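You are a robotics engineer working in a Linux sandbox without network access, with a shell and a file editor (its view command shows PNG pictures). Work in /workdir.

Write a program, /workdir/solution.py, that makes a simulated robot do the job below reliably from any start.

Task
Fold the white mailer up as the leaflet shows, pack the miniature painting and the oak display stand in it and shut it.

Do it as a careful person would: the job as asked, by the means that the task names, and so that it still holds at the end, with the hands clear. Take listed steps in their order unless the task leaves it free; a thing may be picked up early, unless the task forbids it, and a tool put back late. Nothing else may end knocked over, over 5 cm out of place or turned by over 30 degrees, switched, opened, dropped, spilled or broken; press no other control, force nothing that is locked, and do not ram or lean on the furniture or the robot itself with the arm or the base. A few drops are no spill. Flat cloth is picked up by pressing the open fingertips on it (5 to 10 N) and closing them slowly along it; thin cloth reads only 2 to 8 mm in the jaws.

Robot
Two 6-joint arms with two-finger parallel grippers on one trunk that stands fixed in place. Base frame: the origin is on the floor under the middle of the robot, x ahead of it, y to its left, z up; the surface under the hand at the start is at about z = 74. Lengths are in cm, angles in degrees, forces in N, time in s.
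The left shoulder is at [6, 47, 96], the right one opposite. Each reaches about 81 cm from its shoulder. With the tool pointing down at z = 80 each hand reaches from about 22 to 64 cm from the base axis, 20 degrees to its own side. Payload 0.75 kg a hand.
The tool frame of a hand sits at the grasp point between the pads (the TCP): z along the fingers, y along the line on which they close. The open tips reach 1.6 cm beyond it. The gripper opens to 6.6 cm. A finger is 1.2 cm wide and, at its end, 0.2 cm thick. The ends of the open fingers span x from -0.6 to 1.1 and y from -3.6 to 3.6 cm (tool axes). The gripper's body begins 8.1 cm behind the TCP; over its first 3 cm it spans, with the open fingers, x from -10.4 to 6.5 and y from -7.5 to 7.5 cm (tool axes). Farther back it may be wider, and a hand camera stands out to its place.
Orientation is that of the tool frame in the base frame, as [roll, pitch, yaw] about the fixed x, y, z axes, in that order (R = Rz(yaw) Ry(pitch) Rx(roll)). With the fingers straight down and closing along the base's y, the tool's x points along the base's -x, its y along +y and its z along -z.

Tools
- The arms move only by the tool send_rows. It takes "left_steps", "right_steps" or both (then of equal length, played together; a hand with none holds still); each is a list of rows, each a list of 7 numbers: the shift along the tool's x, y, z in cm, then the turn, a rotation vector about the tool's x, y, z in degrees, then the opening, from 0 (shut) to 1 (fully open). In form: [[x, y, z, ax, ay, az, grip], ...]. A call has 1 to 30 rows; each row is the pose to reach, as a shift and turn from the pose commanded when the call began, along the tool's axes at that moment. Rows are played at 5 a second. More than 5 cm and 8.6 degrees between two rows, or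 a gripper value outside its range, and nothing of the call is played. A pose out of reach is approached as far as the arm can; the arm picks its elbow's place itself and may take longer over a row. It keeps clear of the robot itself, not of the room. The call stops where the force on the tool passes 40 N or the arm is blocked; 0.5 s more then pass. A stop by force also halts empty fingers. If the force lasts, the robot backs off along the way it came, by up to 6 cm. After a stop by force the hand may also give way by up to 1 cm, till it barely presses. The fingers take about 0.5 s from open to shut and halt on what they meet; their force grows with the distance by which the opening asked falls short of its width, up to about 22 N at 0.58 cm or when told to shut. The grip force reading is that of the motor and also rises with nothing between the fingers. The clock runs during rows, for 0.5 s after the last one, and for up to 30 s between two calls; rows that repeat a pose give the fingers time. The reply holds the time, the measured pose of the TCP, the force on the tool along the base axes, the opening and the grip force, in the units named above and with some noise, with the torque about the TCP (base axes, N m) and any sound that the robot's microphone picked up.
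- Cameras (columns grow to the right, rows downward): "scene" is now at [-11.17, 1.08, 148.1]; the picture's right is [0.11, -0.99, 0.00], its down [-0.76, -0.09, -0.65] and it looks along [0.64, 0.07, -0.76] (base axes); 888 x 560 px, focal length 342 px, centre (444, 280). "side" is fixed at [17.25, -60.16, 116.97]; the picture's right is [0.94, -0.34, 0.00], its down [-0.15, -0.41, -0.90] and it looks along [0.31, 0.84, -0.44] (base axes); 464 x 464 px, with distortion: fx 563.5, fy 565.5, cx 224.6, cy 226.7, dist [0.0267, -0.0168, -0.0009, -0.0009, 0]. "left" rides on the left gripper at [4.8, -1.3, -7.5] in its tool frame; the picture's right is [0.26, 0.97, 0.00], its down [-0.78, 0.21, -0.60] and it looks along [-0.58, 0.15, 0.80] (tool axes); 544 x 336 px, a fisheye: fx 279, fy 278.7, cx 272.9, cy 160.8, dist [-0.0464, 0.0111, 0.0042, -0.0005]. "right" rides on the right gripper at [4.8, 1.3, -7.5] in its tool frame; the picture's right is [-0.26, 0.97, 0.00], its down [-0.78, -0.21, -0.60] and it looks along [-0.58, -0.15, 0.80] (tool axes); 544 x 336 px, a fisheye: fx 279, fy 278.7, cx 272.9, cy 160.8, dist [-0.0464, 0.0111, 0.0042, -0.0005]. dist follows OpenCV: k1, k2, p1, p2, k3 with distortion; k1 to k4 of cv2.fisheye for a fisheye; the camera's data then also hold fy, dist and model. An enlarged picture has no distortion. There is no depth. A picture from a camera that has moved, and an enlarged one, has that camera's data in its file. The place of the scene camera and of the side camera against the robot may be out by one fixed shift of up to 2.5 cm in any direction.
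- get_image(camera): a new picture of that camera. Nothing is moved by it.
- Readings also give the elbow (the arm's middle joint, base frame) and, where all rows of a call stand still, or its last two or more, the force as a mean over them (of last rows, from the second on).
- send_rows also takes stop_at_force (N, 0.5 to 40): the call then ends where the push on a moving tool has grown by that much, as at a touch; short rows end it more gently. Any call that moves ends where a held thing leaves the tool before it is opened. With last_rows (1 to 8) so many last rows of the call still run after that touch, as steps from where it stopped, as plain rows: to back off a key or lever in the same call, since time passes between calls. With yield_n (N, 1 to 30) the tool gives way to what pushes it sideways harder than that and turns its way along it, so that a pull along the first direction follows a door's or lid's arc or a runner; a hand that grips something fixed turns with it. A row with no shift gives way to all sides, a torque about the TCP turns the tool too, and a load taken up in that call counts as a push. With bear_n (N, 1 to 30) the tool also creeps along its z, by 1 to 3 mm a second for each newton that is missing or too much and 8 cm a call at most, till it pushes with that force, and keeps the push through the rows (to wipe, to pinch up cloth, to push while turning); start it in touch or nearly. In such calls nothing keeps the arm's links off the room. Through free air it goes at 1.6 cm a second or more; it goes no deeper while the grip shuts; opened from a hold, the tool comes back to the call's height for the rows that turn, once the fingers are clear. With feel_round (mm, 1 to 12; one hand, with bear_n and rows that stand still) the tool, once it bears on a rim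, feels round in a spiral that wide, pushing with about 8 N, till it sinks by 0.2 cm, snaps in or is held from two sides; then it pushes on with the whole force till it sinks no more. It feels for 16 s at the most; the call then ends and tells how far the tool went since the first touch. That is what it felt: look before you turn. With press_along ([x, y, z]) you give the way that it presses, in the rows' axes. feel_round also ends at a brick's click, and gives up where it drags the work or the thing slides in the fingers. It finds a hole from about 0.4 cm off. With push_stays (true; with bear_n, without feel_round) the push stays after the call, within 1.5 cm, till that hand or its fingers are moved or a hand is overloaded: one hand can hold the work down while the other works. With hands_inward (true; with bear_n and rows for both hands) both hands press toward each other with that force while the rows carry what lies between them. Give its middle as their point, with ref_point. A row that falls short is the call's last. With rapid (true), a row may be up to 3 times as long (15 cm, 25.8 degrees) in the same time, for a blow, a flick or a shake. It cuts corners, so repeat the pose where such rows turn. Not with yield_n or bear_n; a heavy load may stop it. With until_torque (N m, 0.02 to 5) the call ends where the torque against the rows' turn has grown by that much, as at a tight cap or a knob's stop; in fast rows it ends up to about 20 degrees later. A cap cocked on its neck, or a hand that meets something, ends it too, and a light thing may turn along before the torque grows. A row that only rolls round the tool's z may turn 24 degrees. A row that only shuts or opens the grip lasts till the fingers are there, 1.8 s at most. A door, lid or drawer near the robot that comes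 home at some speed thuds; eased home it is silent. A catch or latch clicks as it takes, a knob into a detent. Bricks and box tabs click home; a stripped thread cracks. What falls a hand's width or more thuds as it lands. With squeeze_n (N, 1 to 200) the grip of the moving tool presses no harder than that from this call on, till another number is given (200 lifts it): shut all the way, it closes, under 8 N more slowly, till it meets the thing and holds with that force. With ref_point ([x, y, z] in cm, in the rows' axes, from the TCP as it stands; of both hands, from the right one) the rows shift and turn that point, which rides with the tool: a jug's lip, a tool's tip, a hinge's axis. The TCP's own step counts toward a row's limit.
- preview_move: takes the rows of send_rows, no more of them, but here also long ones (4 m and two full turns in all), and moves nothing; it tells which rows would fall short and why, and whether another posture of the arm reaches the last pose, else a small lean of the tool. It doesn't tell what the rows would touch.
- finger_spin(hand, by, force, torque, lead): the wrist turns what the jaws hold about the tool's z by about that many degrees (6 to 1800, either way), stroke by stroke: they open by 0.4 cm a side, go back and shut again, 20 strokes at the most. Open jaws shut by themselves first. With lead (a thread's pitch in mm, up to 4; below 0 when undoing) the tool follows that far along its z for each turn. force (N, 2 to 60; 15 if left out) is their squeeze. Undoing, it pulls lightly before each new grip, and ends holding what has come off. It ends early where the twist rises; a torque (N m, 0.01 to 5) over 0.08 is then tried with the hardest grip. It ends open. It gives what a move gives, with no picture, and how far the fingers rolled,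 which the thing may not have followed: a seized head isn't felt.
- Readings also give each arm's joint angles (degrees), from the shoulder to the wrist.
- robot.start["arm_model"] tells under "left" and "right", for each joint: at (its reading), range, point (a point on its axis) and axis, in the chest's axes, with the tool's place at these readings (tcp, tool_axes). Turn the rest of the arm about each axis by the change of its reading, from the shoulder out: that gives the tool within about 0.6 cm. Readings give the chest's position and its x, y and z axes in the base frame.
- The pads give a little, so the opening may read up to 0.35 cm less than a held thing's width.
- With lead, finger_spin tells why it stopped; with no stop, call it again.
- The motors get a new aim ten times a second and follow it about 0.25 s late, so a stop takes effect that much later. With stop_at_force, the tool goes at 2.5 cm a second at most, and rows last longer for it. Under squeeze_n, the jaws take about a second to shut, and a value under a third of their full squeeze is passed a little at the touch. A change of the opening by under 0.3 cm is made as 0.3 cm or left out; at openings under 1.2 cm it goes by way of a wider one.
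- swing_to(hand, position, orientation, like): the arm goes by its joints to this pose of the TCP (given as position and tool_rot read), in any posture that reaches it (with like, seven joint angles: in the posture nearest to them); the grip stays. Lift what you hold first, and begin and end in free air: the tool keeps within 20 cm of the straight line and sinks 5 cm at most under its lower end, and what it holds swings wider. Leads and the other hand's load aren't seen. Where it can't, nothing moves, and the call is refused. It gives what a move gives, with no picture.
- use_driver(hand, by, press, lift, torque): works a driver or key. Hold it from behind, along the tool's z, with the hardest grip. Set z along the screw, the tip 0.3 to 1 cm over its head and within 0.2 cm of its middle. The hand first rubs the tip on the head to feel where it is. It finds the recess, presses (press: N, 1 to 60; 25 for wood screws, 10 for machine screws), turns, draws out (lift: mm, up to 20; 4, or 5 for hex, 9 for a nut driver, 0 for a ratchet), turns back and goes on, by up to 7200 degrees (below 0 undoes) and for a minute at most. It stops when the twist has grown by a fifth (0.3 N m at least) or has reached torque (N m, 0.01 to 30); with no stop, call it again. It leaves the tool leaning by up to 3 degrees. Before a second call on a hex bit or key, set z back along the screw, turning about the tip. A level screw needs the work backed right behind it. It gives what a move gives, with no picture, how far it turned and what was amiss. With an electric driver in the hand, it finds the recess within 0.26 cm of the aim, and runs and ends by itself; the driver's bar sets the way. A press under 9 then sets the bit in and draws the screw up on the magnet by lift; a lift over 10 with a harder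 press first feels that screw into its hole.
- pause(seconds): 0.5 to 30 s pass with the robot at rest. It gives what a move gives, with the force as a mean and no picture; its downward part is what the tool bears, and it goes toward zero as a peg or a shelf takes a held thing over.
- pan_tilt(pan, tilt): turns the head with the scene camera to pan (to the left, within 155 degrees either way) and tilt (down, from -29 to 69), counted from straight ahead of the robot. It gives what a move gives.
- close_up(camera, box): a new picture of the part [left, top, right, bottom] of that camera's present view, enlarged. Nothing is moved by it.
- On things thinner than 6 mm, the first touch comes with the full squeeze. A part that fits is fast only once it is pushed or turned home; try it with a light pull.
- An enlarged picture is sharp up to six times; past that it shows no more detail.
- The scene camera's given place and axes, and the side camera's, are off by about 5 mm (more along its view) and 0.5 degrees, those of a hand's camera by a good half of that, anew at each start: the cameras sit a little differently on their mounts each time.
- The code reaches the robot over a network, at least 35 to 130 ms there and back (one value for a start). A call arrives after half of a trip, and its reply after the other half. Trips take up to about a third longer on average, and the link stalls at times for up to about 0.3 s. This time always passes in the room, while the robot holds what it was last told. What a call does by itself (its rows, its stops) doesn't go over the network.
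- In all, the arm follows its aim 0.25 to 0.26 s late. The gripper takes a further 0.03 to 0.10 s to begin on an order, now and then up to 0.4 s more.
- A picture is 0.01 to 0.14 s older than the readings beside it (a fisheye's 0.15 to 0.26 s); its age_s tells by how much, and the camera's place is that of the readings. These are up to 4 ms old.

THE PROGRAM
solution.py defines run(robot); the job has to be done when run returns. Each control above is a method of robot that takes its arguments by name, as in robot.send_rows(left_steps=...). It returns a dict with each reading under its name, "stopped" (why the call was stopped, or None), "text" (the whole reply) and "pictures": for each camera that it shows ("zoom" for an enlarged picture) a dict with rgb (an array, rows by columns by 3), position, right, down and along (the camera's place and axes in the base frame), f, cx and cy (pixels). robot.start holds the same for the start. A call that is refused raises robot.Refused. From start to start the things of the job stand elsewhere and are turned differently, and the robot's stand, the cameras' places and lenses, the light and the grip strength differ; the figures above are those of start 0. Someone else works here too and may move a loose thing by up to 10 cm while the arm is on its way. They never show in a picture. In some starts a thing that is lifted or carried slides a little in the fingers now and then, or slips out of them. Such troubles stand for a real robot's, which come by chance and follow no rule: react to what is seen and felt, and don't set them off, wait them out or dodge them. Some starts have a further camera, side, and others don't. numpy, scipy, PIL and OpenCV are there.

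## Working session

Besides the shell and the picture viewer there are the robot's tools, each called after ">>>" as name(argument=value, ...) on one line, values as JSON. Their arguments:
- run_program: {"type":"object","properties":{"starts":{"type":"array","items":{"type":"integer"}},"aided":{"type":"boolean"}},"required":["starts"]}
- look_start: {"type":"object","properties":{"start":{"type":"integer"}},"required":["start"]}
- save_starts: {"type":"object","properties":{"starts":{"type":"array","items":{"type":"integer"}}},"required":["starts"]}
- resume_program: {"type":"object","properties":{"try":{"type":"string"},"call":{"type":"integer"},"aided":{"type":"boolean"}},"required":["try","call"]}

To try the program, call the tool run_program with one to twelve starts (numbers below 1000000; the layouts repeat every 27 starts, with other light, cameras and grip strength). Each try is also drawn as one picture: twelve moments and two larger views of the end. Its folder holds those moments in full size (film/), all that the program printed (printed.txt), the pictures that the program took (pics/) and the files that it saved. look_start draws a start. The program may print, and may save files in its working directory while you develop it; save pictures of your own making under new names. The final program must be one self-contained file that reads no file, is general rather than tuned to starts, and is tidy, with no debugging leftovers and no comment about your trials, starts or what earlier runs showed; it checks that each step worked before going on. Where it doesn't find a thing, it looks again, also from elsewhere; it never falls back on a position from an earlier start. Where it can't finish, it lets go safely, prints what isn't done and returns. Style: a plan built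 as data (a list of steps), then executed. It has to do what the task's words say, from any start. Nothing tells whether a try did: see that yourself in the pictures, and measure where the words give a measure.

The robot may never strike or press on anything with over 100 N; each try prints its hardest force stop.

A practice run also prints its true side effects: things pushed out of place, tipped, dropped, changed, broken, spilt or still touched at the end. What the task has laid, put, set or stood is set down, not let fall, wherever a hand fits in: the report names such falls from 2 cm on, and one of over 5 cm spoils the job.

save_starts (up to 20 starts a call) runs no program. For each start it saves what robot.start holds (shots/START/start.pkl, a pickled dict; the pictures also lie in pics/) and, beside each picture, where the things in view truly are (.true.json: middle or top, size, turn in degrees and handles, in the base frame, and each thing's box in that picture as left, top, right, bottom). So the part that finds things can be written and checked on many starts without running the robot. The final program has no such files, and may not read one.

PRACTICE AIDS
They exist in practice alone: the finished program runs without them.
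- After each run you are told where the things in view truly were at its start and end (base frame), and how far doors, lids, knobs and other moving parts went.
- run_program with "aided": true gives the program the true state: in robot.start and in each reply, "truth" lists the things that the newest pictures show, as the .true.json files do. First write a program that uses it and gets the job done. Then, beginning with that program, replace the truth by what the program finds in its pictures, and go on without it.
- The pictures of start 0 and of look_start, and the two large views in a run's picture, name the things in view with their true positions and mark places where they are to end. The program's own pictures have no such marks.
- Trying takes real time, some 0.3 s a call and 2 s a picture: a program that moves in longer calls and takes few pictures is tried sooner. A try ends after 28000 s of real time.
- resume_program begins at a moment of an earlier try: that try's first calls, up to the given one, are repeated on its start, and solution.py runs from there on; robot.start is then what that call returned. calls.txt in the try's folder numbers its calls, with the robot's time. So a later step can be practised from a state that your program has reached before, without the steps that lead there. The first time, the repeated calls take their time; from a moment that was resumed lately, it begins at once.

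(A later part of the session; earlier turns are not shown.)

View /workdir/tmp/a.png

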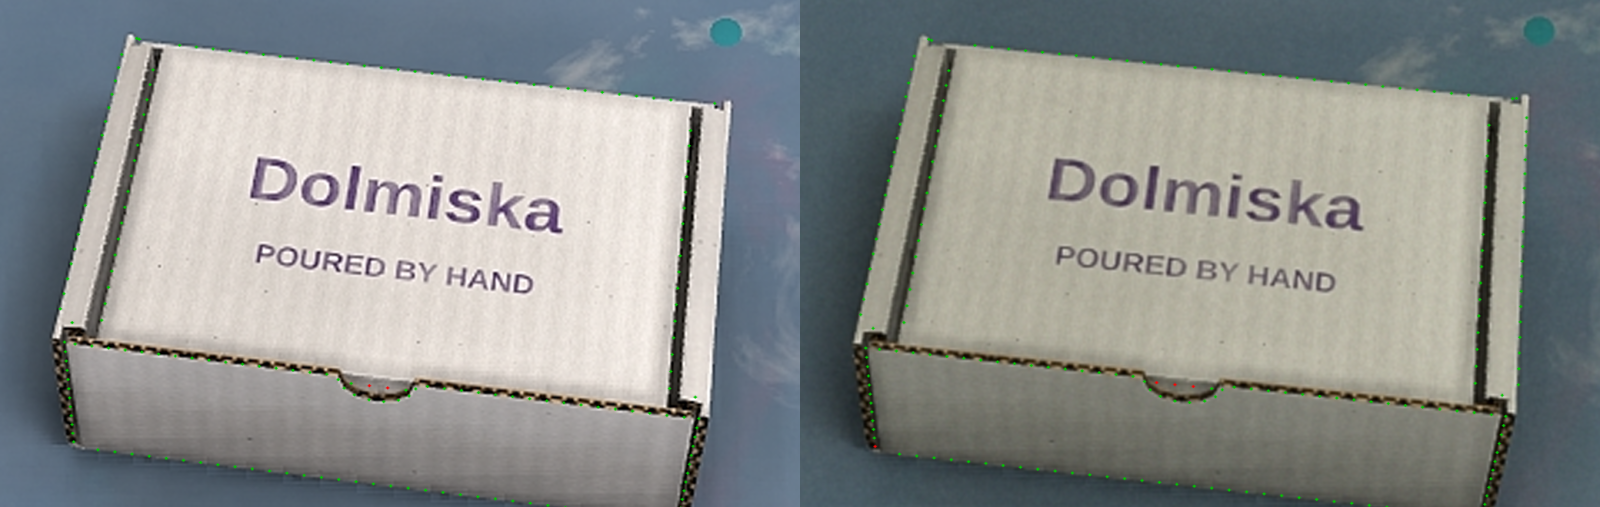

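```bash
cd /workdir && wc -l dev/*.py && cat dev/core.py
```

```text
   367 dev/core.py
   251 dev/core_ctx10.py
   134 dev/core_old.py
   114 dev/dbg.py
    71 dev/dbg_ctx10.py
    19 dev/e1.py
    12 dev/e10.py
    11 dev/e11.py
    10 dev/e12.py
    18 dev/e13.py
    34 dev/e2.py
    38 dev/e3.py
    36 dev/e4.py
    51 dev/e5.py
    21 dev/e6.py
    38 dev/e7.py
    37 dev/e8.py
    19 dev/e9.py
   147 dev/eyes.py
   314 dev/fold.py
   200 dev/hands.py
   495 dev/job.py
   495 dev/job_ctx10.py
   373 dev/job_ctx7.py
   376 dev/job_ctx8.py
   115 dev/lib0.py
    78 dev/mock.py
    90 dev/mock_ctx10.py
    68 dev/opt.py
   225 dev/plan.py
    14 dev/q.py
    25 dev/run.py
    16 dev/sheet.py
     4 dev/sub.py
    30 dev/tools.py
   347 dev/vis.py
   200 dev/vis_ctx10.py
  4893 total
"""Folds the white mailer as its leaflet shows, packs the painting and the stand, and shuts the lid.

Card springs back, so each crease is bent past its goal and held there for a while. The mailer is tracked as a model of hinged
panels whose edges are laid on the pictures; the same fits tell the errors of the cameras and of the arms' joints.
The mailer's frame has its origin on the table under the middle of its floor, X to the right and Y toward the lid.
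"""
import re
import warnings
from dataclasses import dataclass, field, replace
from itertools import product
from typing import Callable

import cv2
import numpy as np
from scipy.spatial.transform import Rotation as Rot

warnings.filterwarnings('ignore', message='Gimbal lock')
HANDS = ('left', 'right')
SIDE = {'left': -1, 'right': 1}
OTHER = {'left': 'right', 'right': 'left'}
TABLE = 74.0
X, Y, UP = np.eye(3)
PLACE = ('x', 'y', 'yaw')
CAMERA = ('cam x', 'cam y', 'cam z', 'cam rx', 'cam ry', 'cam rz')


class Failed(Exception):
    """A move or a look that did not work out."""


# ---------------------------------------------------------------- geometry
def sind(a):
    return np.sin(np.radians(a))


def cosd(a):
    return np.cos(np.radians(a))


def unit(v):
    return np.array(v, float)/np.linalg.norm(v)


def rot(axis, deg):
    c, s = cosd(deg), sind(deg)
    return np.array({'x': [[1, 0, 0], [0, c, -s], [0, s, c]], 'y': [[c, 0, s], [0, 1, 0], [-s, 0, c]], 'z': [[c, -s, 0], [s, c, 0], [0, 0, 1]]}[axis])


def rotvec(R):
    return np.degrees(Rot.from_matrix(R).as_rotvec())


def turn(v):
    return Rot.from_rotvec(np.radians(v)).as_matrix()


def blend(A, B, f):
    return A@turn(f*rotvec(A.T@B))


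def frame(z, x):
    """Tool axes with the fingers along z and the tool's x as near to x as can be."""
    z = unit(z)
    x = unit(np.array(x, float)-z*(np.array(x, float)@z))
    return np.column_stack([x, np.cross(z, x), z])


def pose(s, outward, backward, spin):
    """Tool axes, in the mailer's frame, for a hand that leans to side s and to the lid; spin turns the tool's x from that side to the lid."""
    z = unit([-s*np.tan(np.radians(outward)), -np.tan(np.radians(backward)), -1])
    return turn(np.degrees(np.arccos(-z[2]))*unit(np.cross(-UP, z)+1e-9))@frame(-UP, [s*cosd(spin), sind(spin), 0])


# ---------------------------------------------------------------- the arms
SHOULDER = {'left': np.array([6., 47, 96]), 'right': np.array([6., -47, 96])}
UPPER, FORE, HAND, CRANK = 30.594, 30.0, 19.97, 11.31
LOW, HIGH = np.array([-175, -104, 13, -174, -104, -174.]), np.array([175, 69.7, 177, 174, 125, 174.])
LAG = np.array([0.17, 1.0, 0.45, 0.2, 0.27, 0.25])            # degrees that friction holds each joint back
SAG = np.array([0, 0.025, 0.015, 0.09, 0.07, 0])              # degrees per cm of the hand's lever
STIFF = np.array([250, 300, 780, 100, 400, 30.])              # N cm per degree
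TIP = np.array([0.33, 0, 1.62])                               # between the fingers' ends, in the tool frame
OPEN = 6.6
BODY = np.array([*product((-3.2, 3.2), (-7.5, 7.5), (-7.2, -10.2)), *product((-10.4, 6.5), (-2.5, 2.5), (-9.4, -14)),
                 *product((-3, 3), (-3, 3), (-23,))])         # corners of the hand, in the tool frame
FURNITURE = np.array([[(-99, -99, 0), (17, 99, 83.3)], [(-99, -99, 0), (99, -36, 91)], [(-99, 61, 0), (99, 99, 200)],
                      [(63, -10, 0), (99, 32, 100)], [(-99, -99, 0), (99, 99, TABLE)]])     # own plate, counter, wall, leaflet, table


def ik(hand, p, R, near=None):
    """Joint angles for a pose of the TCP, or None."""
    s, w = SIDE[hand], p-HAND*R[:, 2]-SHOULDER[hand]
    d = np.linalg.norm(w)
    if d >= UPPER+FORE:
        return None
    swivel, tilt = np.degrees([np.arctan2(w[1], w[0]), np.arctan2(np.hypot(w[0], w[1]), w[2])])
    a, b = (np.degrees(np.arccos((u*u+d*d-v*v)/(2*u*d))) for u, v in ((UPPER, FORE), (FORE, UPPER)))
    M = (rot('z', swivel)@rot('y', tilt+b)).T@R
    wrist = np.degrees([s*np.arctan2(M[1, 2], M[0, 2]), np.arccos(np.clip(M[2, 2], -1, 1)), s*np.arctan2(M[2, 1], -M[2, 0])])
    q = np.array([s*swivel, tilt-a-CRANK, a+b+CRANK, *wrist])
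    if near is None:
        return q
    return min(((v-near+180) % 360-180+near for v in (q, flip(q))), key=lambda v: np.abs(v-near).sum())


def flip(q):
    """The same pose with the wrist bent the other way."""
    return (q*[1, 1, 1, 1, -1, 1]+[180, 180, 180, 0, 180, 0]) % 360-180


def within(q):
    return q is not None and bool(np.all(q >= LOW) and np.all(q <= HIGH))


def chain(hand, q):
    """The TCP, the tool's axes, and a point and the axis of every joint."""
    s, shoulder = SIDE[hand], SHOULDER[hand]
    base = rot('z', s*q[0])
    fore = base@rot('y', q[1]+q[2])
    rolled = fore@rot('z', s*q[3])
    R = rolled@rot('y', q[4])@rot('z', s*q[5])
    elbow = shoulder+UPPER*(base@rot('y', q[1]+CRANK))[:, 2]
    wrist = elbow+FORE*fore[:, 2]
    return (wrist+HAND*R[:, 2], R, np.array([shoulder, shoulder, elbow, wrist, wrist, wrist]),
            np.array([s*UP, base[:, 1], base[:, 1], s*fore[:, 2], rolled[:, 1], s*R[:, 2]]))


@dataclass
class Aim:
    """Where a hand is to be: at is the end of the finger on the tool's side (-1 or 1; 0 for between the two)."""
    at: np.ndarray
    R: np.ndarray
    gap: float = OPEN
    side: int = 0
    push: np.ndarray = field(default_factory=lambda: np.zeros(3))     # the force that it is to bear with
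    bite: float = 0.                                                  # how much narrower than gap the jaws are told to go

    def tip(self, side=0):
        return self.at+self.R[:, 1]*(side-self.side)*self.gap/2

    def shifted(self, by, **changes):
        return replace(self, at=self.at+by, **changes)

    def eased(self, **changes):
        return replace(self, push=np.zeros(3), **changes)

    def outline(self):
        """Points on the edges of the finger that is meant, or of both."""
        b = np.arange(0, 5.8, 0.15)
        return np.concatenate([np.column_stack([x, s*y, -b])@self.R.T+self.tip(s) for s in ([self.side] if self.side else [-1, 1])
                               for x in (-0.52-0.32*b, 0.52+0.19*b) for y in (0.08*b, 0.1+0.45*b)])

    def toward(self, goal, f):
        at, gap, push, bite = (a+f*(b-a) for a, b in ((self.tip(goal.side), goal.at), (self.gap, goal.gap), (self.push, goal.push), (self.bite, goal.bite)))
        return Aim(at, blend(self.R, goal.R, f), gap, goal.side, push, bite)


class Arm:
    """One arm's readings, and what is known of their errors."""

    def __init__(self, rig, name):
        self.rig, self.name = rig, name
        self.offset = np.zeros(6)                                     # from the read to the true joint angles
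        self.trail = np.array([-LAG, LAG])                            # what a joint trails by, going up and going down
        self.command, self.aim = (*self.read(), self.gap/OPEN), self.now()

    def reading(self, what):
        return np.array(self.rig.last[f'{self.name}_{what}'], float)

    def read(self):
        return self.reading('position'), Rot.from_euler('xyz', self.reading('tool_rot'), degrees=True).as_matrix()

    @property
    def gap(self):
        return float(self.reading('finger_gap'))

    @property
    def squeeze(self):
        return float(self.reading('gripper_force'))

    def joints(self):
        raw = np.delete(self.reading('joint angles'), 2)
        q = ik(self.name, *self.read(), raw)
        return raw if q is None or np.abs(q-raw).max() > 1.5 else q

    def now(self):
        p, R = chain(self.name, self.joints()+self.offset)[:2]
        return Aim(p+R@TIP, R, self.gap)

    def miss(self, aim):
        return aim.at-self.now().tip(aim.side)

    def solve(self, aim, near=None):
        q = ik(self.name, aim.tip()-aim.R@TIP, aim.R, near)
        return None if q is None else q-self.offset

    def reach(self, aim, near=None):
        q = self.solve(aim, near)
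        if not within(q):
            raise Failed(f'the {self.name} hand cannot reach {aim.at.round(1)}')
        return q

    def cramp(self, *aims):
        """0 for an easy path; more the nearer it comes to the end of a joint's range or to the furniture."""
        q, worst = None, 0
        for aim in aims:
            q = self.solve(aim, q)
            if not within(q):
                return np.inf
            body = (aim.tip()+(BODY-TIP)@aim.R.T)[:, None]
            clear = np.maximum(FURNITURE[:, 0]-body, body-FURNITURE[:, 1]).max(2).min(0)
            room = np.array([*np.minimum(q-LOW, HIGH-q)/15, (q[2]-CRANK)/50, q[4]/25, *clear/3.5])
            worst = max(worst, np.sum(np.clip(1-room, 0, None)**2))
        return worst

    def row(self, aim, q, way):
        """The pose and grip to command so that the soft joints, going this way, end up at q."""
        _, R, points, axes = chain(self.name, q)
        weight, load = (np.sum(np.cross(at-points, force)*axes, 1) for at, force in ((points[3]+9*R[:, 2]-R[:, 0], -UP), (aim.at, aim.push)))
        trail = SAG*weight+self.trail[0]*(1+way)/2+self.trail[1]*(1-way)/2
        return (*chain(self.name, np.clip(q-trail+load/STIFF, LOW, HIGH))[:2], np.clip((aim.gap-aim.bite)/OPEN, 0, 1))

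    def rows(self, aims):
        """The rows for some aims, the joint angles at the last, and the way that each joint goes there."""
        q, rows = self.joints(), []
        for aim in aims:
            last, q = q, self.reach(aim, q)
            way = np.clip((q-last)/0.1, -1, 1)
            rows.append(self.row(aim, q, way))
        return rows, q, way


class Rig:
    """Moves the two arms."""

    def __init__(self, robot):
        self.robot, self.last, self.clicks, self.order = robot, robot.start, 0, list(HANDS)
        self.arms = {name: Arm(self, name) for name in HANDS}

    def call(self, control, **arguments):
        try:
            reply = getattr(self.robot, control)(**arguments)
        except self.robot.Refused as refusal:
            raise Failed(f'{control} was refused: {refusal}') from None
        if 'left_position' in reply:
            self.last = reply
            self.clicks += reply['text'].count('click')
        return reply

    def wait(self, seconds):
        end = self.last['time']+seconds
        while self.call('pause', seconds=max(end-self.last['time'], 0.5))['stopped'] and self.last['time'] < end:
            self.anchor()

    def swing_joints(self, arm, p, R, like):
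        self.call('swing_to', hand=arm.name, position=p.tolist(), orientation=Rot.from_matrix(R).as_euler('xyz', degrees=True).tolist(),
                  like=np.insert(like, 2, 0).tolist())
        arm.command = p, R, arm.command[2]

    def swing(self, hand, aim, flipped=False):
        """Goes to an aim joint by joint; flipped bends the wrist the other way."""
        arm = self.arms[hand]
        q = arm.reach(aim)
        if flipped:
            q = arm.reach(aim, flip(q))
        self.swing_joints(arm, *arm.row(aim, q, 0)[:2], q)
        arm.aim = arm.aim.eased(at=aim.tip(), R=aim.R, side=0)
        if self.last['stopped']:
            self.halt(self.last['stopped'])

    def anchor(self):
        """A stop, or a high force, puts the measured pose in place of the commanded one: this commands it anew."""
        for arm in self.arms.values():
            try:
                self.swing_joints(arm, *arm.command[:2], arm.joints())
            except Failed:
                arm.command = (*arm.read(), arm.command[2])

    def halt(self, why):
        for arm in self.arms.values():
            arm.aim = replace(arm.now(), bite=arm.aim.bite)
            arm.command = arm.row(arm.aim, arm.joints(), 0)
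        self.anchor()
        raise Failed(why)

    def send(self, rows, **options):
        """Plays each arm's rows, with further ones between any that lie too far apart."""
        done = {arm: [arm.command] for arm in rows}
        while next(iter(rows.values())):
            if any(np.linalg.norm(r[0][0]-done[arm][-1][0]) > 4.8 or np.linalg.norm(rotvec(done[arm][-1][1].T@r[0][1])) > 8.3
                   for arm, r in rows.items()):
                for arm, r in rows.items():
                    p, R, _ = done[arm][-1]
                    r.insert(0, ((p+r[0][0])/2, blend(R, r[0][1], 0.5), r[0][2]))
            else:
                for arm, r in rows.items():
                    done[arm].append(r.pop(0))
        first, end = 1, len(next(iter(done.values())))
        while first < end:
            last, steps = min(first+30, end), {}
            for arm, r in done.items():
                p0, R0, _ = arm.command
                steps[arm.name+'_steps'] = [[*((p-p0)@R0).tolist(), *rotvec(R0.T@R).tolist(), float(grip)] for p, R, grip in r[first:last]]
            stopped = self.call('send_rows', **steps, **options)['stopped']
            slack = re.search(r'row (\d+).*held thing left', stopped or '')      # card that eases between the fingers counts as such
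            if slack:
                last = min(first+int(slack[1]), last)
            elif stopped or 'out of reach' in self.last['text']:
                self.halt(stopped or 'a pose is out of reach')
            for arm, r in done.items():
                arm.command = r[last-1]
            if slack or any(np.linalg.norm(arm.reading('contact_force')) > 38 for arm in self.arms.values()):
                self.anchor()
            first = last

    def move(self, ways, step=2., spin=5., hold=0, free=False, **options):
        """Takes each hand named in ways through its aims, in step with the other. A free move also shows how the joints trail."""
        self.order.sort(key=lambda hand: hand in ways)
        ways = {self.arms[hand]: way if isinstance(way, list) else [way] for hand, way in ways.items()}
        aims = {arm: [arm.aim] for arm in ways}
        for i in range(max(map(len, ways.values()))):
            legs = {arm: (aims[arm][-1], way[min(i, len(way)-1)]) for arm, way in ways.items()}
            n = int(np.ceil(max(max(np.linalg.norm(b.at-a.tip(b.side))/step, np.linalg.norm(rotvec(a.R.T@b.R))/spin,
                                    np.linalg.norm(b.push-a.push)/10, abs(b.side*(b.gap-a.gap))/0.6, 0.1) for a, b in legs.values())))
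            for arm, (a, b) in legs.items():
                aims[arm] += [a.toward(b, (k+1)/n) for k in range(n)]
        plans, before = {arm: arm.rows(aims[arm][1:]) for arm in ways}, {arm: arm.joints() for arm in ways}
        self.send({arm: rows+rows[-1:]*hold for arm, (rows, _, _) in plans.items()}, **options)
        for arm, (_, q, way) in plans.items():
            arm.aim = aims[arm][-1]
            for j in np.nonzero(free & (np.abs(way) == 1) & (np.abs(arm.joints()-before[arm]) > 0.3))[0]:
                arm.trail[int(way[j] < 0), j] += 0.4*np.clip(arm.joints()[j]-q[j], -0.5, 0.5)

    def travel(self, ways, **options):
        """A move through free air, on which the wrist rolls the way that its range allows."""
        paths = {hand: [] for hand in ways}
        for hand, way in ways.items():
            arm = self.arms[hand]
            start, q = arm.aim, arm.joints()
            for goal in way if isinstance(way, list) else [way]:
                end = arm.reach(goal)
                paths[hand] += [replace(start.toward(goal, f), R=chain(hand, q+f*(end-q)+arm.offset)[1]) for f in (0.25, 0.5, 0.75)]+[goal]
                start, q = goal, end
        self.move(paths, step=4., spin=7.5, free=True, **options)

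    def track(self, hand, aims):
        """Goes from aim to aim, and takes the miss at each into account for the next."""
        miss = np.zeros(3)
        for aim in aims:
            self.move({hand: aim.shifted(miss)}, step=0.6)
            miss += np.clip(0.7*self.arms[hand].miss(aim), -0.3, 0.3)

    def grip(self, hand, aim, squeeze):
        """Closes the jaws, and waits till they stand still."""
        self.move({hand: aim}, squeeze_n=squeeze, hold=3)
        for _ in range(5):
            gap = self.arms[hand].gap
            self.wait(0.5)
            if gap-self.arms[hand].gap < 0.1:
                break

    def firm(self, hand):
        """Pushes on till the hand is where it was aimed."""
        arm = self.arms[hand]
        goal, way = arm.aim, unit(arm.aim.push)
        for _ in range(3):
            if arm.miss(goal)@way > 0.1:
                self.move({hand: arm.aim.shifted(min(arm.miss(goal)@way, 0.6)*way)})
```

```bash
cd /workdir && cat dev/hands.py
```

```text
# ---------------------------------------------------------------- moves that several steps share
HINGE, WALL = 5.65, 5.9
SPRING = 0.015                                                # N cm per degree, for each cm of a crease
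CREEP = 15                                                    # seconds till a held crease has given all that it will
LENGTH = {name: np.ptp(CREASES[name], axis=0).max()+1 for name in CREASES}
WINGS = ('left wing', 'right wing')


def rest(angle):
    """Where a crease springs back to after it was held at this angle."""
    return 0.73*(angle-25)


def span(start, end, step=6):
    return np.linspace(start, end, int(abs(end-start)/step)+2)


class Hands(Eyes):
    """Places and tool axes are given here in the mailer's frame."""

    def aim(self, at, R, gap=OPEN, side=0, push=0., bite=0.):
        return Aim(self.origin+self.axes@np.array(at, float), self.axes@R, gap, side, -push*UP, bite)

    def beside(self, aim, *shifts):
        return [aim.shifted(self.axes@np.array(shift, float)) for shift in shifts]

    def against(self, name, angle, spot, R, gap=0., side=0, off=0., force=0., **creases):
        """The aim that puts a finger on a panel's outer face, with its tip over spot, when the panel is folded to angle."""
        axes, origin = placed({**self.state, name: angle, **creases})[name]
        aim = Aim(origin+axes@[*spot, 0], self.axes@R, gap, side, force*axes[:, 2])
        points = (aim.outline()-origin)@axes
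        return aim.shifted(-axes[:, 2]*(np.max(points[over(name, points), 2], initial=0)+THICK/2+off))

    def arc(self, name, keys, start, end, **more):
        """Aims that push a panel from one angle to another. keys has, for some angles, the spot to push on and the tool's axes."""
        aims, (_, crease, out, _) = [], PANELS[name]
        for angle in span(start, end):
            at = np.interp(angle, [key[0] for key in keys], range(len(keys)))
            i = min(int(at), len(keys)-2)
            (_, a, A), (_, b, B) = keys[i:i+2]
            spot = np.array(a)+(at-i)*(np.array(b)-a)
            force = SPRING*LENGTH[name]*np.clip(min(angle-self.angle(name), angle/2), 0, None)/((spot-crease)@out)
            aims.append(self.against(name, angle, spot, blend(A, B, at-i), force=force, **more))
        return aims

    def across(self, name, spot, along, x, gap, out=0., push=0., **creases):
        """The aim that has a panel between the jaws, which point along a direction in it; out draws them back."""
        axes, origin = placed({**self.state, **creases})[name]
        R = axes@frame([*along, 0], x)
        return Aim(origin+axes@[*spot, 0]-out*R[:, 2], R, gap, 0, -push*UP, 1.5*(gap <= THICK))

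    def pinch(self, hand, aim):
        self.grip(hand, aim, 22)
        if not aim.gap-0.35 < self.arms[hand].gap < aim.gap+0.5 or self.arms[hand].gap < 0.12:
            raise Failed(f'the {hand} hand did not get hold of the card')

    def rise(self, *hands, height=14.):
        aims = {hand: self.arms[hand].aim.eased() for hand in hands}
        self.move({hand: [aim, aim.shifted(max(TABLE+height-aim.at[2], 0)*UP)] for hand, aim in aims.items()}, step=3.)

    def away(self, hand):
        return Aim(np.array([36, 2-29*SIDE[hand], TABLE+19]), frame([0, 0.3*SIDE[hand], -1], [-1, -SIDE[hand], 0]))

    def aside(self, *hands):
        ways = {hand: self.away(hand) for hand in hands if np.linalg.norm(self.arms[hand].miss(self.away(hand))) > 3}
        if ways:
            self.travel(ways)

    def stow(self):
        """Clears the scene camera's view of the whole table."""
        for hand in HANDS:
            self.swing(hand, Aim(np.array([30, -42*SIDE[hand], TABLE+30]), frame(-UP, -X)))

    def withdraw(self, hand):
        """Takes a hand away from wherever it is: it lets go, backs out, rises and leaves to its side."""
        s, now = SIDE[hand], self.arms[hand].now()
        if self.state and now.at[2] < TABLE+25 and np.linalg.norm(now.at-self.away(hand).at) > 3:
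            loose = replace(now, gap=min(now.gap+1.5, OPEN)*(now.gap > 0.12))
            self.move({hand: loose}, hold=2)
            out = loose.shifted(-5*now.R[:, 2]+0.5*UP)
            high = out.shifted(max(TABLE+12-out.at[2], 0)*UP)
            clear = self.beside(high, [s*max(21-s*(high.at-self.origin)@self.axes[:, 0], 0), 0, 4])[0]
            for aim in (out, high, clear):
                if self.arms[hand].cramp(aim) < 2:
                    self.move({hand: aim})
        self.swing(hand, self.away(hand))

    def survey(self, creases=()):
        """Measures the mailer. If it isn't where it was left, it is sought with the hands out of view, and then by their cameras."""
        for camera in (None, 'scene', *HANDS):
            if camera == 'scene':
                self.stow()
            elif camera:
                self.swing(camera, self.away(camera))
            if camera:
                self.search_mailer(camera)
            if self.state and self.measure(creases):
                return
        raise Failed('the mailer cannot be found')

    def land(self, hands, at, height=THICK):
        """Sets fingers down lightly, and learns their height from the touch. at(hand, z, push) gives the aims."""
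        self.move({hand: at(hand, height+1, 0) for hand in hands}, free=True)
        self.move({hand: [at(hand, height, 0), at(hand, height, 4)] for hand in hands}, step=0.4)
        for hand in hands:
            self.touched(hand, height)

    def hold(self, hand, spot, R, push=15., gap=0.):
        """Presses the mailer's floor down with the fingertips."""
        def at(_, z, push):
            return self.aim([*spot, z], R, gap, push=push)
        self.travel({hand: at(hand, 9, 0)})
        self.confirm(hand)
        self.land([hand], at)
        self.move({hand: at(hand, THICK, push)})

    def steady(self, hand):
        self.hold(hand, (SIDE[hand]*3.6, -2.2), pose(SIDE[hand], 17, -3, 180), 12)

    def box_grip(self, hand, gap, z=3.6, **more):
        return self.aim([SIDE[hand]*8.97, -2.4, z], pose(SIDE[hand], 0, -20, 90), gap, **more)

    def hold_box(self, hand):
        """Holds the mailer by a finished side wall."""
        self.travel({hand: self.box_grip(hand, 3.5, 10)})
        self.confirm(hand)
        self.move({hand: self.box_grip(hand, 3.5)}, free=True)
        self.pinch(hand, self.box_grip(hand, 1., bite=1.5))
        self.move({hand: self.box_grip(hand, 1., bite=1.5, push=8)})

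    def free_box(self, hand):
        self.move({hand: [self.box_grip(hand, 1., bite=1.5), self.box_grip(hand, 3.5)]}, hold=2)
        self.move({hand: self.box_grip(hand, 3.5, 10)})

    def press_side(self, hand, y):
        """Holds the mailer down by the top of a side wall."""
        s = SIDE[hand]

        def at(x, z, push=0.):
            return self.aim([s*x, y, z], pose(s, 45, 0, -90), 0, push=push)
        self.travel({hand: at(15, 10)})
        self.confirm(hand, {'lid': 3, 'tuck': 8, **dict.fromkeys(WINGS, 5)})
        self.move({hand: [at(11, 7.5), at(9.05, 7)]}, free=True)
        self.move({hand: [at(9.05, 6.3), at(9.05, 6.3, 12)]}, step=0.5)
        if self.arms[hand].now().at[2] < TABLE+5.6:
            raise Failed(f'the {hand} hand slid off the wall')

    def leave(self, hand):
        aim = self.arms[hand].aim.eased()
        self.move({hand: self.beside(aim, [0, 0, 0], [0, 0, 0.5], [SIDE[hand]*7, 0, 4])})

    def locked(self, side):
        return self.angle(f'{side} outer') > 80

    def place(self, station):
        """Slides the mailer to where both hands can do the next step."""
        goal = dict(zip(PLACE, station))
        for _ in range(3):
            there = all(abs(goal[k]-self.state[k]) < room for k, room in zip(PLACE, (0.9, 2, 5)))
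            holders = [side for side in HANDS if self.locked(side)]
            if there or not holders and any(self.angle(f'{side} outer') > 10 for side in HANDS):
                return
            if holders:
                self.shove(holders[-1], goal)
            else:
                self.drag(goal)
            self.aside(*HANDS)
            self.survey()

    def shove(self, hand, goal):
        self.hold_box(hand)
        self.state.update(goal)
        self.move({hand: self.box_grip(hand, 1., bite=1.5, push=3)}, step=0.8, spin=3)
        self.free_box(hand)

    def drag(self, goal):
        """Slides the blank under the shut fingers of both hands."""
        def choose(hand):
            s, standing = SIDE[hand], self.angle('front') > 20
            spots = [(s*13, -2), (s*12.5, 0), (s*12.5, -3), (s*12.5, 3), (s*11.5, 8.5), (s*11.5, -8.5)]
            spots = spots[:1 if self.angle('back') > 66 else 2 if standing else None]
            leans = [(12, 0)] if standing else product((12, 25), (0, -15, 15))
            ends = [placed(state)['floor'] for state in (self.state, goal)]
            return min(product(spots, [pose(s, *lean, 0) for lean in leans]), key=lambda way: 0.01*abs(way[0][1])+self.arms[hand].cramp(
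                *(Aim(p+R@[*way[0], 0], R@way[1]) for R, p in ends)))
        ways = {hand: choose(hand) for hand in HANDS}

        def at(hand, z, push):
            return self.aim([*ways[hand][0], z], ways[hand][1], 0, push=push)
        self.travel({hand: at(hand, 8, 0) for hand in HANDS})
        self.confirm('left')
        self.land(HANDS, at)
        self.move({hand: at(hand, THICK, 7) for hand in HANDS})
        self.state.update(goal)
        self.move({hand: at(hand, THICK, 7) for hand in HANDS}, step=0.8, spin=3)
        self.move({hand: arm.aim.shifted(np.clip(arm.miss(arm.aim), -1.5, 1.5)*[1, 1, 0]) for hand, arm in self.arms.items()}, step=0.5)
        self.move({hand: at(hand, THICK, 0) for hand in HANDS})
        self.rise(*HANDS, height=8)
```

```bash
cd /workdir && cat dev/fold.py
```

```text
# ---------------------------------------------------------------- folding
class Folder(Hands):
    def begin(self):
        """Finds the mailer, and learns each arm's errors by looking at it from several sides."""
        self.stow()
        self.call('pan_tilt', pan=8, tilt=52)
        self.scene = self.call('get_image', camera='scene')['pictures']['scene']
        for hand in HANDS:
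            self.find_mount(hand)
        self.survey()
        for hand in HANDS:
            s, looks = SIDE[hand], 0
            self.swing(hand, self.away(hand))
            for ahead, forward, outward, spin in ((0, 0, 15, 0), (4, -35, 15, 50), (0, 30, 30, -50), (6, -15, 45, 0)):
                R = frame([-np.tan(np.radians(forward)), s*np.tan(np.radians(outward)), -1], rot('z', spin)@[-0.5, -s, 0])
                self.travel({hand: Aim(np.array([34+ahead, 9-s*11, TABLE+10]), R)})
                looks += self.look(hand)
            self.aside(hand)
            if looks < 2:
                raise Failed(f'the {hand} hand does not see the mailer')

    def straddle(self, hand, name, crease, out, length, x, goal):
        """Lifts a flap off the table: one finger stands just inside its crease, the other grips its edge, and the hand rolls.

        It does so again till the flap has been at the goal, or stands between the jaws."""
        arm, R, wide = self.arms[hand], frame(-UP, x), min(OPEN, length+0.8)
        side, axis, level = -int(np.sign(R[:, 1]@out)), np.cross(out, UP), -np.degrees(0.22/wide)

        def at(roll, z=THICK, gap=wide, **more):
            return self.aim(np.array([*crease, z])-0.35*out, turn(roll*axis)@R, gap, side, **more)
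        self.travel({hand: at(level, 7)})
        self.move({hand: at(level, 3)}, free=True)
        self.confirm(hand, {name: 5})
        self.land([hand], lambda _, z, push: at(3, z, push=push))
        for _ in range(5):
            angle = self.angle(name)
            grip, push, bite = 0.2+length*cosd(angle), 16 if angle < 15 else 8, 0.7 if angle < 15 else 1.5 if angle < 30 else 0.8
            self.move({hand: at(level, push=push)}, spin=3)
            self.move({hand: at(level, gap=grip, bite=bite, push=push)}, squeeze_n=10, hold=2)
            while angle >= 30 and grip > THICK and arm.squeeze < 6.5:
                grip = max(THICK, min(grip, arm.gap)-0.6)
                angle = np.degrees(np.arccos((grip-THICK)/length))
                self.move({hand: at(level, gap=grip, bite=bite, push=push)}, hold=1)
            if arm.gap < 1:
                self.state[name] = 85
                return
            roll = min(goal-angle, 52)+level
            self.move({hand: [at(roll*f, gap=grip-less, bite=more, push=push*ease)
                              for f, less, more, ease in ((0.3, 0.05, bite, 1), (0.6, 0.15, 1.5, 0.8), (1, 0.4, 1.5, 0.7))]}, spin=3)
            held = arm.squeeze > 3
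            self.move({hand: [replace(at(0, push=3), R=arm.aim.R), at(level, push=3)]})
            self.state[name] = 0.45*(angle+roll) if held else angle
            if not held or angle+roll > goal-11:
                break
        self.rise(hand, height=10)

    def lift_side(self, hand):
        self.straddle(hand, f'{hand} inner', (SIDE[hand]*15.92, 0), SIDE[hand]*X, 5.48, Y, 53)

    def lift_wing(self):
        self.straddle('left', 'left wing', (-8.18, 17.6), -X, 4.92, Y, 40)

    def fold_front(self, angle=141):
        def grip(front, gap=THICK, out=0., push=5):
            return self.across('front', (4, -HINGE-1.3), (0, 1), -X, gap, out, push, front=front)
        self.straddle('left', 'front', (4, -HINGE), -Y, WALL, -X, 180)
        if self.arms['left'].gap > 1:
            raise Failed('the front wall slipped from the fingers')
        self.move({'left': grip(88, 1., -1.1, 0)}, hold=1)
        self.move({'left': grip(88, 1., 0, 0)}, step=0.5)
        self.pinch('left', grip(88, push=0))
        self.move({'left': [grip(front) for front in span(90, angle)]}, spin=3)
        self.wait(CREEP)
        self.move({'left': [grip(front) for front in span(angle, 84)]})
        self.state['front'] = 82
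        self.move({'left': grip(84, 2.5, push=0)}, hold=1)
        self.move({'left': grip(84, 2.5, 9, 0)})

    def raise_back(self, angle=100):
        """One finger slides in under the lifted wing, and raises the lid and with it the back wall."""
        def fork(twist, back, up):
            return frame([1, -back, -up], rot('x', twist)@-Y)

        def under(x, z, push=0.):
            return self.aim([x, 14.8, z], fork(0, 0, 0.65), OPEN, side, push)

        def arc(start, end):
            keys = [(back, (-7.7, 14.6), fork(*tool)) for back, *tool in ((18, 5, 0, 0.65), (40, 30, 0.1, 0.6), (65, 55, 0.15, 0.5), (100, 80, 0.05, 0.45))]
            return self.arc('back', keys, start, end, gap=OPEN, side=side)
        side, start = -int(np.sign(fork(0, 0, 0.65)[2, 1])), self.angle('back')
        self.hold('right', (3, -1.6), pose(1, 0, -15, 90), 18, OPEN)
        self.travel({'left': under(-15, 5)})
        if start < 15:
            self.land(['left'], lambda _, z, push: under(-15, z, push), 0)
            self.track('left', [under(*at) for at in ((-15, 0.9), (-14, 0.7), (-12.3, 0.45), (-10.5, 0.35), (-8.9, 0.35), (-8.6, 1.5), (-7.9, 2.2))])
        else:
            self.move({'left': self.beside(arc(start-10, angle)[0], [-8, 0, 1], [0, 0, 0])})
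        self.move({'left': arc(max(20, start-10), angle)}, step=1.)
        self.firm('left')
        self.wait(CREEP)
        self.state['back'] = rest(angle+4)
        self.move({'left': arc(angle, 45)+self.beside(arc(angle, 45)[-1], [-9, 0.5, 4])})
        self.rise(*HANDS)

    def fold_back(self, angle=143):
        """The lid is taken from the side and swung over the floor; the other hand holds the floor till the lid needs its room."""
        def grip(back, gap=THICK, out=0.):
            lid = self.angle('lid') if gap > THICK else np.interp(back, [85, 112], [0, -7])
            return self.across('lid', (-6.8, 15.3), (cosd(33), -sind(33)), Y, gap, out, np.interp(back, [85, 105], [0, 3]), back=back, lid=lid)
        self.hold('right', (1, -1.2), pose(1, 3, -21, 90))
        start = self.angle('back')
        self.travel({'left': grip(start, 5.5, 9)})
        self.move({'left': grip(start, 5.5)}, free=True)
        self.pinch('left', grip(start))
        self.move({'left': [grip(back) for back in span(start, 112)]})
        self.move({'right': self.beside(self.arms['right'].aim.eased(), [0, 0, 0], [0.5, -2.5, 7.5], [22, -5, 11])}, step=3.)
        self.move({'left': [grip(back) for back in span(112, angle)]})
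        self.wait(CREEP)
        self.move({'left': [grip(back) for back in span(angle, 83)]})
        self.state.update(back=82, lid=0)
        self.move({'left': grip(83, 5.5)}, hold=1)
        self.move({'left': grip(83, 5.5, 9)})

    def fold_ears(self, hand, angle=140):
        s = SIDE[hand]
        self.steady(OTHER[hand])
        for end, e, tools in (('back', 1, [(50, -13, -88), (43, -22, -90), (47, -28, -100)]), ('front', -1, [(42, 0, 0), (45, -7, 0), (45, -8, 0)])):
            name, keys = f'{hand} {end} ear', [(a, (s*13., e*8.3), pose(s, *tool)) for a, tool in zip((0, 70, 140), tools)]
            if self.angle(name) > 76:
                continue
            path = self.arc(name, keys, self.angle(name)-3, angle)
            high, *near = self.beside(path[0], [s*6, e*1.5, 8], [s*4, e*1.5, 3], [0, e*1.2, 0])
            self.travel({hand: high})
            self.move({hand: near}, free=True)
            self.move({hand: path}, step=1.)
            self.firm(hand)
            self.wait(CREEP)
            self.state[name] = rest(angle)
            path = self.arc(name, keys, angle, rest(angle)-12)
            self.move({hand: path}, step=1.5)
            self.move({hand: self.beside(path[-1], [s*2, 0, 1], [s*6, 0, 7])})
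        self.rise(*HANDS)

    def brace(self, hand):
        """Holds both walls upright: the fingers pull the back ear down, and the hand's camera block bears on the front wall."""
        s, start = SIDE[hand], 2.7-WALL*cosd(self.angle('front'))

        def at(y, z, tilt, gap, push=0.):
            return self.aim([s*(8.99+0.3*(gap > THICK)), y, z], pose(s, 0, -tilt, -90), gap, push=push, bite=1.5*(gap <= THICK))
        self.steady(OTHER[hand])
        self.travel({hand: [at(start, 8, 45, 3.6), at(start, 1.8, 45, 3.6)]})
        for _ in range(1+(self.angle('back') < 80)):
            self.move({hand: [self.arms[hand].aim.eased(gap=3.6, bite=0.), at(3.9, 1.8, 45, 3.6)]}, step=0.6)
            self.pinch(hand, at(3.9, 1.8, 45, THICK))
            self.move({hand: at(3.6, 1.25, 41, THICK, 10)}, step=0.3)
        self.rise(OTHER[hand])
        self.aside(OTHER[hand])
        for push in (14, 18):
            if self.measure(['front', 'back']) and self.angle('back') > 86:
                break
            self.move({hand: replace(self.arms[hand].aim, push=-push*UP)})

    def unbrace(self, hand):
        aim = self.arms[hand].aim.eased()
        self.move({hand: [aim, aim.eased(gap=3., bite=0.)]}, hold=2)
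        self.move({hand: self.beside(self.arms[hand].aim, [0, -2.3, 0.5], [0, -2.6, 8])})

    def side_path(self, hand, shapes, y):
        """Aims for a fingertip on the inner wall. A shape holds the three creases' angles, the hand's lean, the tip's distance from the inner
        crease, its push inward and down, and the room that the other finger leaves behind the outer wall (nan for shut jaws)."""
        s, aims = SIDE[hand], []
        for i in np.arange(0, len(shapes)-0.9, 1/3):
            outer, top, inner, tilt, reach, inward, down, spare = (np.interp(i, range(len(shapes)), v) for v in np.array(shapes, float).T)
            R, creases = pose(s, tilt, np.interp(tilt, [8, 30], [-24, -10]), -90), {f'{hand} outer': outer, f'{hand} top': top}
            aim = self.against(f'{hand} inner', inner, (s*(15.92+reach), y), R, side=int(np.sign(-s*R[0, 1])), **creases)
            axes, origin = placed({**self.state, **creases})[f'{hand} outer']
            behind = np.max(aim.side*(aim.at-origin-np.array([[s*15.22, 0, -THICK/2], [s*13, 0, -THICK/2]])@axes.T)@aim.R[:, 1])
            gap = 0. if np.isnan(spare) else float(np.clip(behind+spare, 3*(outer < 89), OPEN))
            aims.append(aim.shifted(max(TABLE+0.9-aim.at[2], 0)*UP, gap=gap, push=self.axes@[-s*inward, 0, -down]))
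        return aims

    def raise_side(self, hand):
        """Shut fingers under the inner wall lift the whole side against the ears."""
        s = SIDE[hand]
        shapes = [(outer, top, inner, 38, reach, inward, 0, np.nan) for outer, top, inner, reach, inward in (
            (0, 0, 18, 5., 0), (8, 6, 36, 4.4, 1), (29, 9, 42, 4., 1), (57, 10, 44, 4., 1), (88, 10, 42, 4.2, 1.5))]
        self.travel({hand: self.beside(self.side_path(hand, shapes, -1.8)[0], [s*2, 0, 6])})
        self.look(hand, {f'{hand} inner': 5})
        path = self.side_path(hand, shapes, -1.8)
        self.move({hand: self.beside(path[0], [s*1.5, 0, 0])}, free=True)
        self.move({hand: path}, step=1.)
        self.move({hand: [self.beside(aim, [s*k/6, 0, k/5])[0] for k, aim in enumerate(path[:4:-1])]+self.beside(path[5], [s*4, 0, 1])})
        self.state.update({f'{hand} outer': 45, f'{hand} top': 1, f'{hand} inner': 24})

    def roll_side(self, hand):
        """One finger rolls the inner wall over the ears and down; the jaws then squeeze it till its tabs drop into the slots."""
        s, arm, clicks = SIDE[hand], self.arms[hand], self.clicks

        def grip(gap, z, **more):
            return self.aim([s*8.97, -1.2, z], pose(s, 0, -23, -90), gap, **more)
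        path = self.side_path(hand, [(38, 1, 24, 52, 1.5, 0, 0, 1), (65, 4, 28, 42, 1.5, 1, 0, 1), (90, 5, 30, 32, 1.5, 2, 1, 1),
                                     (91, 15, 52, 26, 1.5, 7, 4, 1), (91, 45, 55, 20, 1.8, 6, 6, 0.8), (91, 72, 58, 14, 2.4, 3, 6, 0.5),
                                     (90, 88, 58, 8, 3.5, 0, 4, 0.3), (90, 92, 62, 2, 5., 0, 2, 0.2)], -1.2)
        self.travel({hand: self.beside(path[0], [s*2, 0, 0])})
        for part in (path[:13], path[13:16], path[16:19], path[19:]):
            self.move({hand: part}, step=1., squeeze_n=12)
        for z in (1.5, 1.7, 1.9, 2.2):
            self.grip(hand, grip(0.9, z, bite=1.), 22)
            if arm.gap < 1.05:
                break
        for push in (8, 12, 16):
            self.move({hand: grip(0.9, z-0.4, bite=1., push=push)}, hold=1)
            self.wait(2)
            if self.clicks > clicks:
                break
        self.state.update({f'{hand} outer': 90, f'{hand} top': 80, f'{hand} inner': 100, f'{hand} front ear': 90, f'{hand} back ear': 90})
        self.move({hand: [arm.aim.eased(), grip(2.5, 1.5)]}, hold=1)
        wide = self.beside(grip(OPEN, 1.5), [s*0.5, -1.3, 3])[0]
        self.move({hand: [wide, *self.beside(wide.shifted(-7*wide.R[:, 2]), [s*1.5, 0, 0])]})

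    def lock_side(self, hand):
        holder = OTHER[hand]
        hold, free = (self.hold_box, self.free_box) if self.locked(holder) else (self.brace, self.unbrace)
        hold(holder)
        if self.angle(f'{hand} outer') < 30:
            self.raise_side(hand)
        self.roll_side(hand)
        free(holder)

    def fold_tuck(self, angle=110):
        """The tuck flap is only bent, not held, so that its spring will keep the lid shut."""
        def grip(tuck, gap=THICK, out=0.):
            return self.across('tuck', (5.6, 25.6), (-cosd(10), -sind(10)), Y, gap, out, tuck=tuck)
        self.hold_box('left')
        start, end = self.angle('tuck'), 0.45*angle
        self.travel({'right': grip(start, 4., 6)})
        self.move({'right': grip(start, 4.)}, free=True)
        self.pinch('right', grip(start))
        self.move({'right': [grip(tuck) for tuck in (*span(start, angle), angle, angle, *span(angle, end))]})
        self.state['tuck'] = end
        self.move({'right': grip(end, 3.)}, hold=1)
        self.move({'right': grip(end, 3., 7)})
        self.free_box('left')

    def bend_wing(self, hand, angle=120):
        s, name = SIDE[hand], f'{hand} wing'

        def grip(wing, gap=THICK, out=0.):
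            return self.across(name, (s*10.9, 17.9), (-s*cosd(24), -sind(24)), -Y, gap, out, **{name: wing})
        self.press_side(OTHER[hand], -1)
        start, away = self.angle(name), self.away(hand)
        near = grip(start, 4., 6)
        high = replace(near, at=away.at+(HAND+TIP[2])*(near.R-away.R)[:, 2])
        self.aside(hand)
        self.swing(hand, high, flipped=True)
        self.move({hand: near}, step=3., free=True)
        self.move({hand: grip(start, 4.)}, free=True)
        self.pinch(hand, grip(start))
        self.move({hand: [grip(wing) for wing in span(start, angle)]})
        self.wait(CREEP)
        self.state[name] = rest(angle)
        self.move({hand: [grip(wing) for wing in span(angle, rest(angle))]})
        self.move({hand: grip(rest(angle), 3.)}, hold=1)
        self.move({hand: [grip(rest(angle), 3., 6), high]}, step=3., spin=7.5)
        self.swing(hand, away)
        self.leave(OTHER[hand])

    def fold_wings(self, angle=160):
        """Each hand squeezes a wing onto the lid, with one fingertip on the wing and the other behind the lid."""
        def squeeze(hand, wing, off=0.):
            R, (axes, origin) = pose(SIDE[hand], 62, 0, 180), placed(self.state)['lid']
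            aim = self.against(f'{hand} wing', wing, (SIDE[hand]*12.1, 17.6), R, side=-int(np.sign(R[1, 1])), off=off)
            return replace(aim, gap=float(np.clip((aim.at-origin)@axes[:, 2]+THICK/2+np.interp(wing, [100, 135], [0.8, 0]), 0, OPEN)))
        start = min(map(self.angle, WINGS))
        self.travel({hand: squeeze(hand, start, 5) for hand in HANDS})
        self.move({hand: squeeze(hand, start, 1) for hand in HANDS}, free=True)
        for a, b in ((start, max(start, 90)), (max(start, 90), 130), (130, angle)):
            self.move({hand: [squeeze(hand, wing) for wing in span(a, b, 7)] for hand in HANDS}, step=1., squeeze_n=22)
        self.wait(CREEP)
        ways = {}
        for hand, arm in self.arms.items():
            behind = replace(arm.aim, at=arm.aim.tip(-arm.aim.side), side=-arm.aim.side, gap=OPEN-0.6)
            ways[hand] = [behind, *self.beside(replace(behind, gap=OPEN), [0, 0.6, 0], [0, 0.6, 0], [SIDE[hand]*10, 0.6, 2])]
        self.move(ways)
        self.state.update(dict.fromkeys(WINGS, rest(angle)))

    def cup(self, lid, tuck):
        """The left hand with one finger on the lid and the other on the tuck flap."""
        panels, spots = placed({**self.state, 'lid': lid, 'tuck': tuck}), {'lid': (-1.5, 19.5), 'tuck': (-1.5, 25.3)}
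        ends = {name: panels[name][1]+panels[name][0]@[*spot, 0] for name, spot in spots.items()}
        for _ in range(3):
            across = unit((ends['tuck']-ends['lid'])@self.axes*[0, 1, 1])
            R = frame(cosd(58)*np.cross(X, across)+sind(58)*X, X)
            side = int(np.sign(R[:, 1]@across))
            on_lid = self.against('lid', lid, spots['lid'], R, side=-side, tuck=tuck)
            ends = {'lid': on_lid.at, 'tuck': self.against('tuck', tuck, spots['tuck'], R, side=side, lid=lid).at}
        return replace(on_lid, gap=np.linalg.norm(ends['tuck']-ends['lid']))

    def shut(self):
        """The tuck flap is steered in behind the front wall; then its finger rolls away, and the other presses the lid home."""
        self.press_side('right', 1)
        path = [self.cup(*shape) for shape in ((12, 80), (21, 90), (30, 100), (38, 108), (45, 116), (52, 118), (58, 120), (63, 119), (67, 117), (70, 115))]
        self.travel({'left': self.beside(path[0], [-3, 5, 5])})
        for part in (path[:1], path[1:3], path[3:5], path[5:7], path[7:8], path[8:]):
            self.move({'left': part}, step=1.)
        for lid, f, gap, force in ((72, 0.45, 4.1, 2), (74, 0.85, 5., 2), (77, 1, OPEN, 2), (85, 1, OPEN, 2), (91, 1, OPEN, 3), (91, 1, OPEN, 10)):
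            R = blend(self.axes.T@path[-1].R, pose(-1, 50, -8, 180), f)
            self.move({'left': self.against('lid', lid, (-1.5, 19.5), R, gap, path[-1].side, force=force)}, step=0.7)
        self.wait(CREEP)
        self.state.update(lid=90, tuck=90)
        self.rise('left')
        self.leave('right')
```

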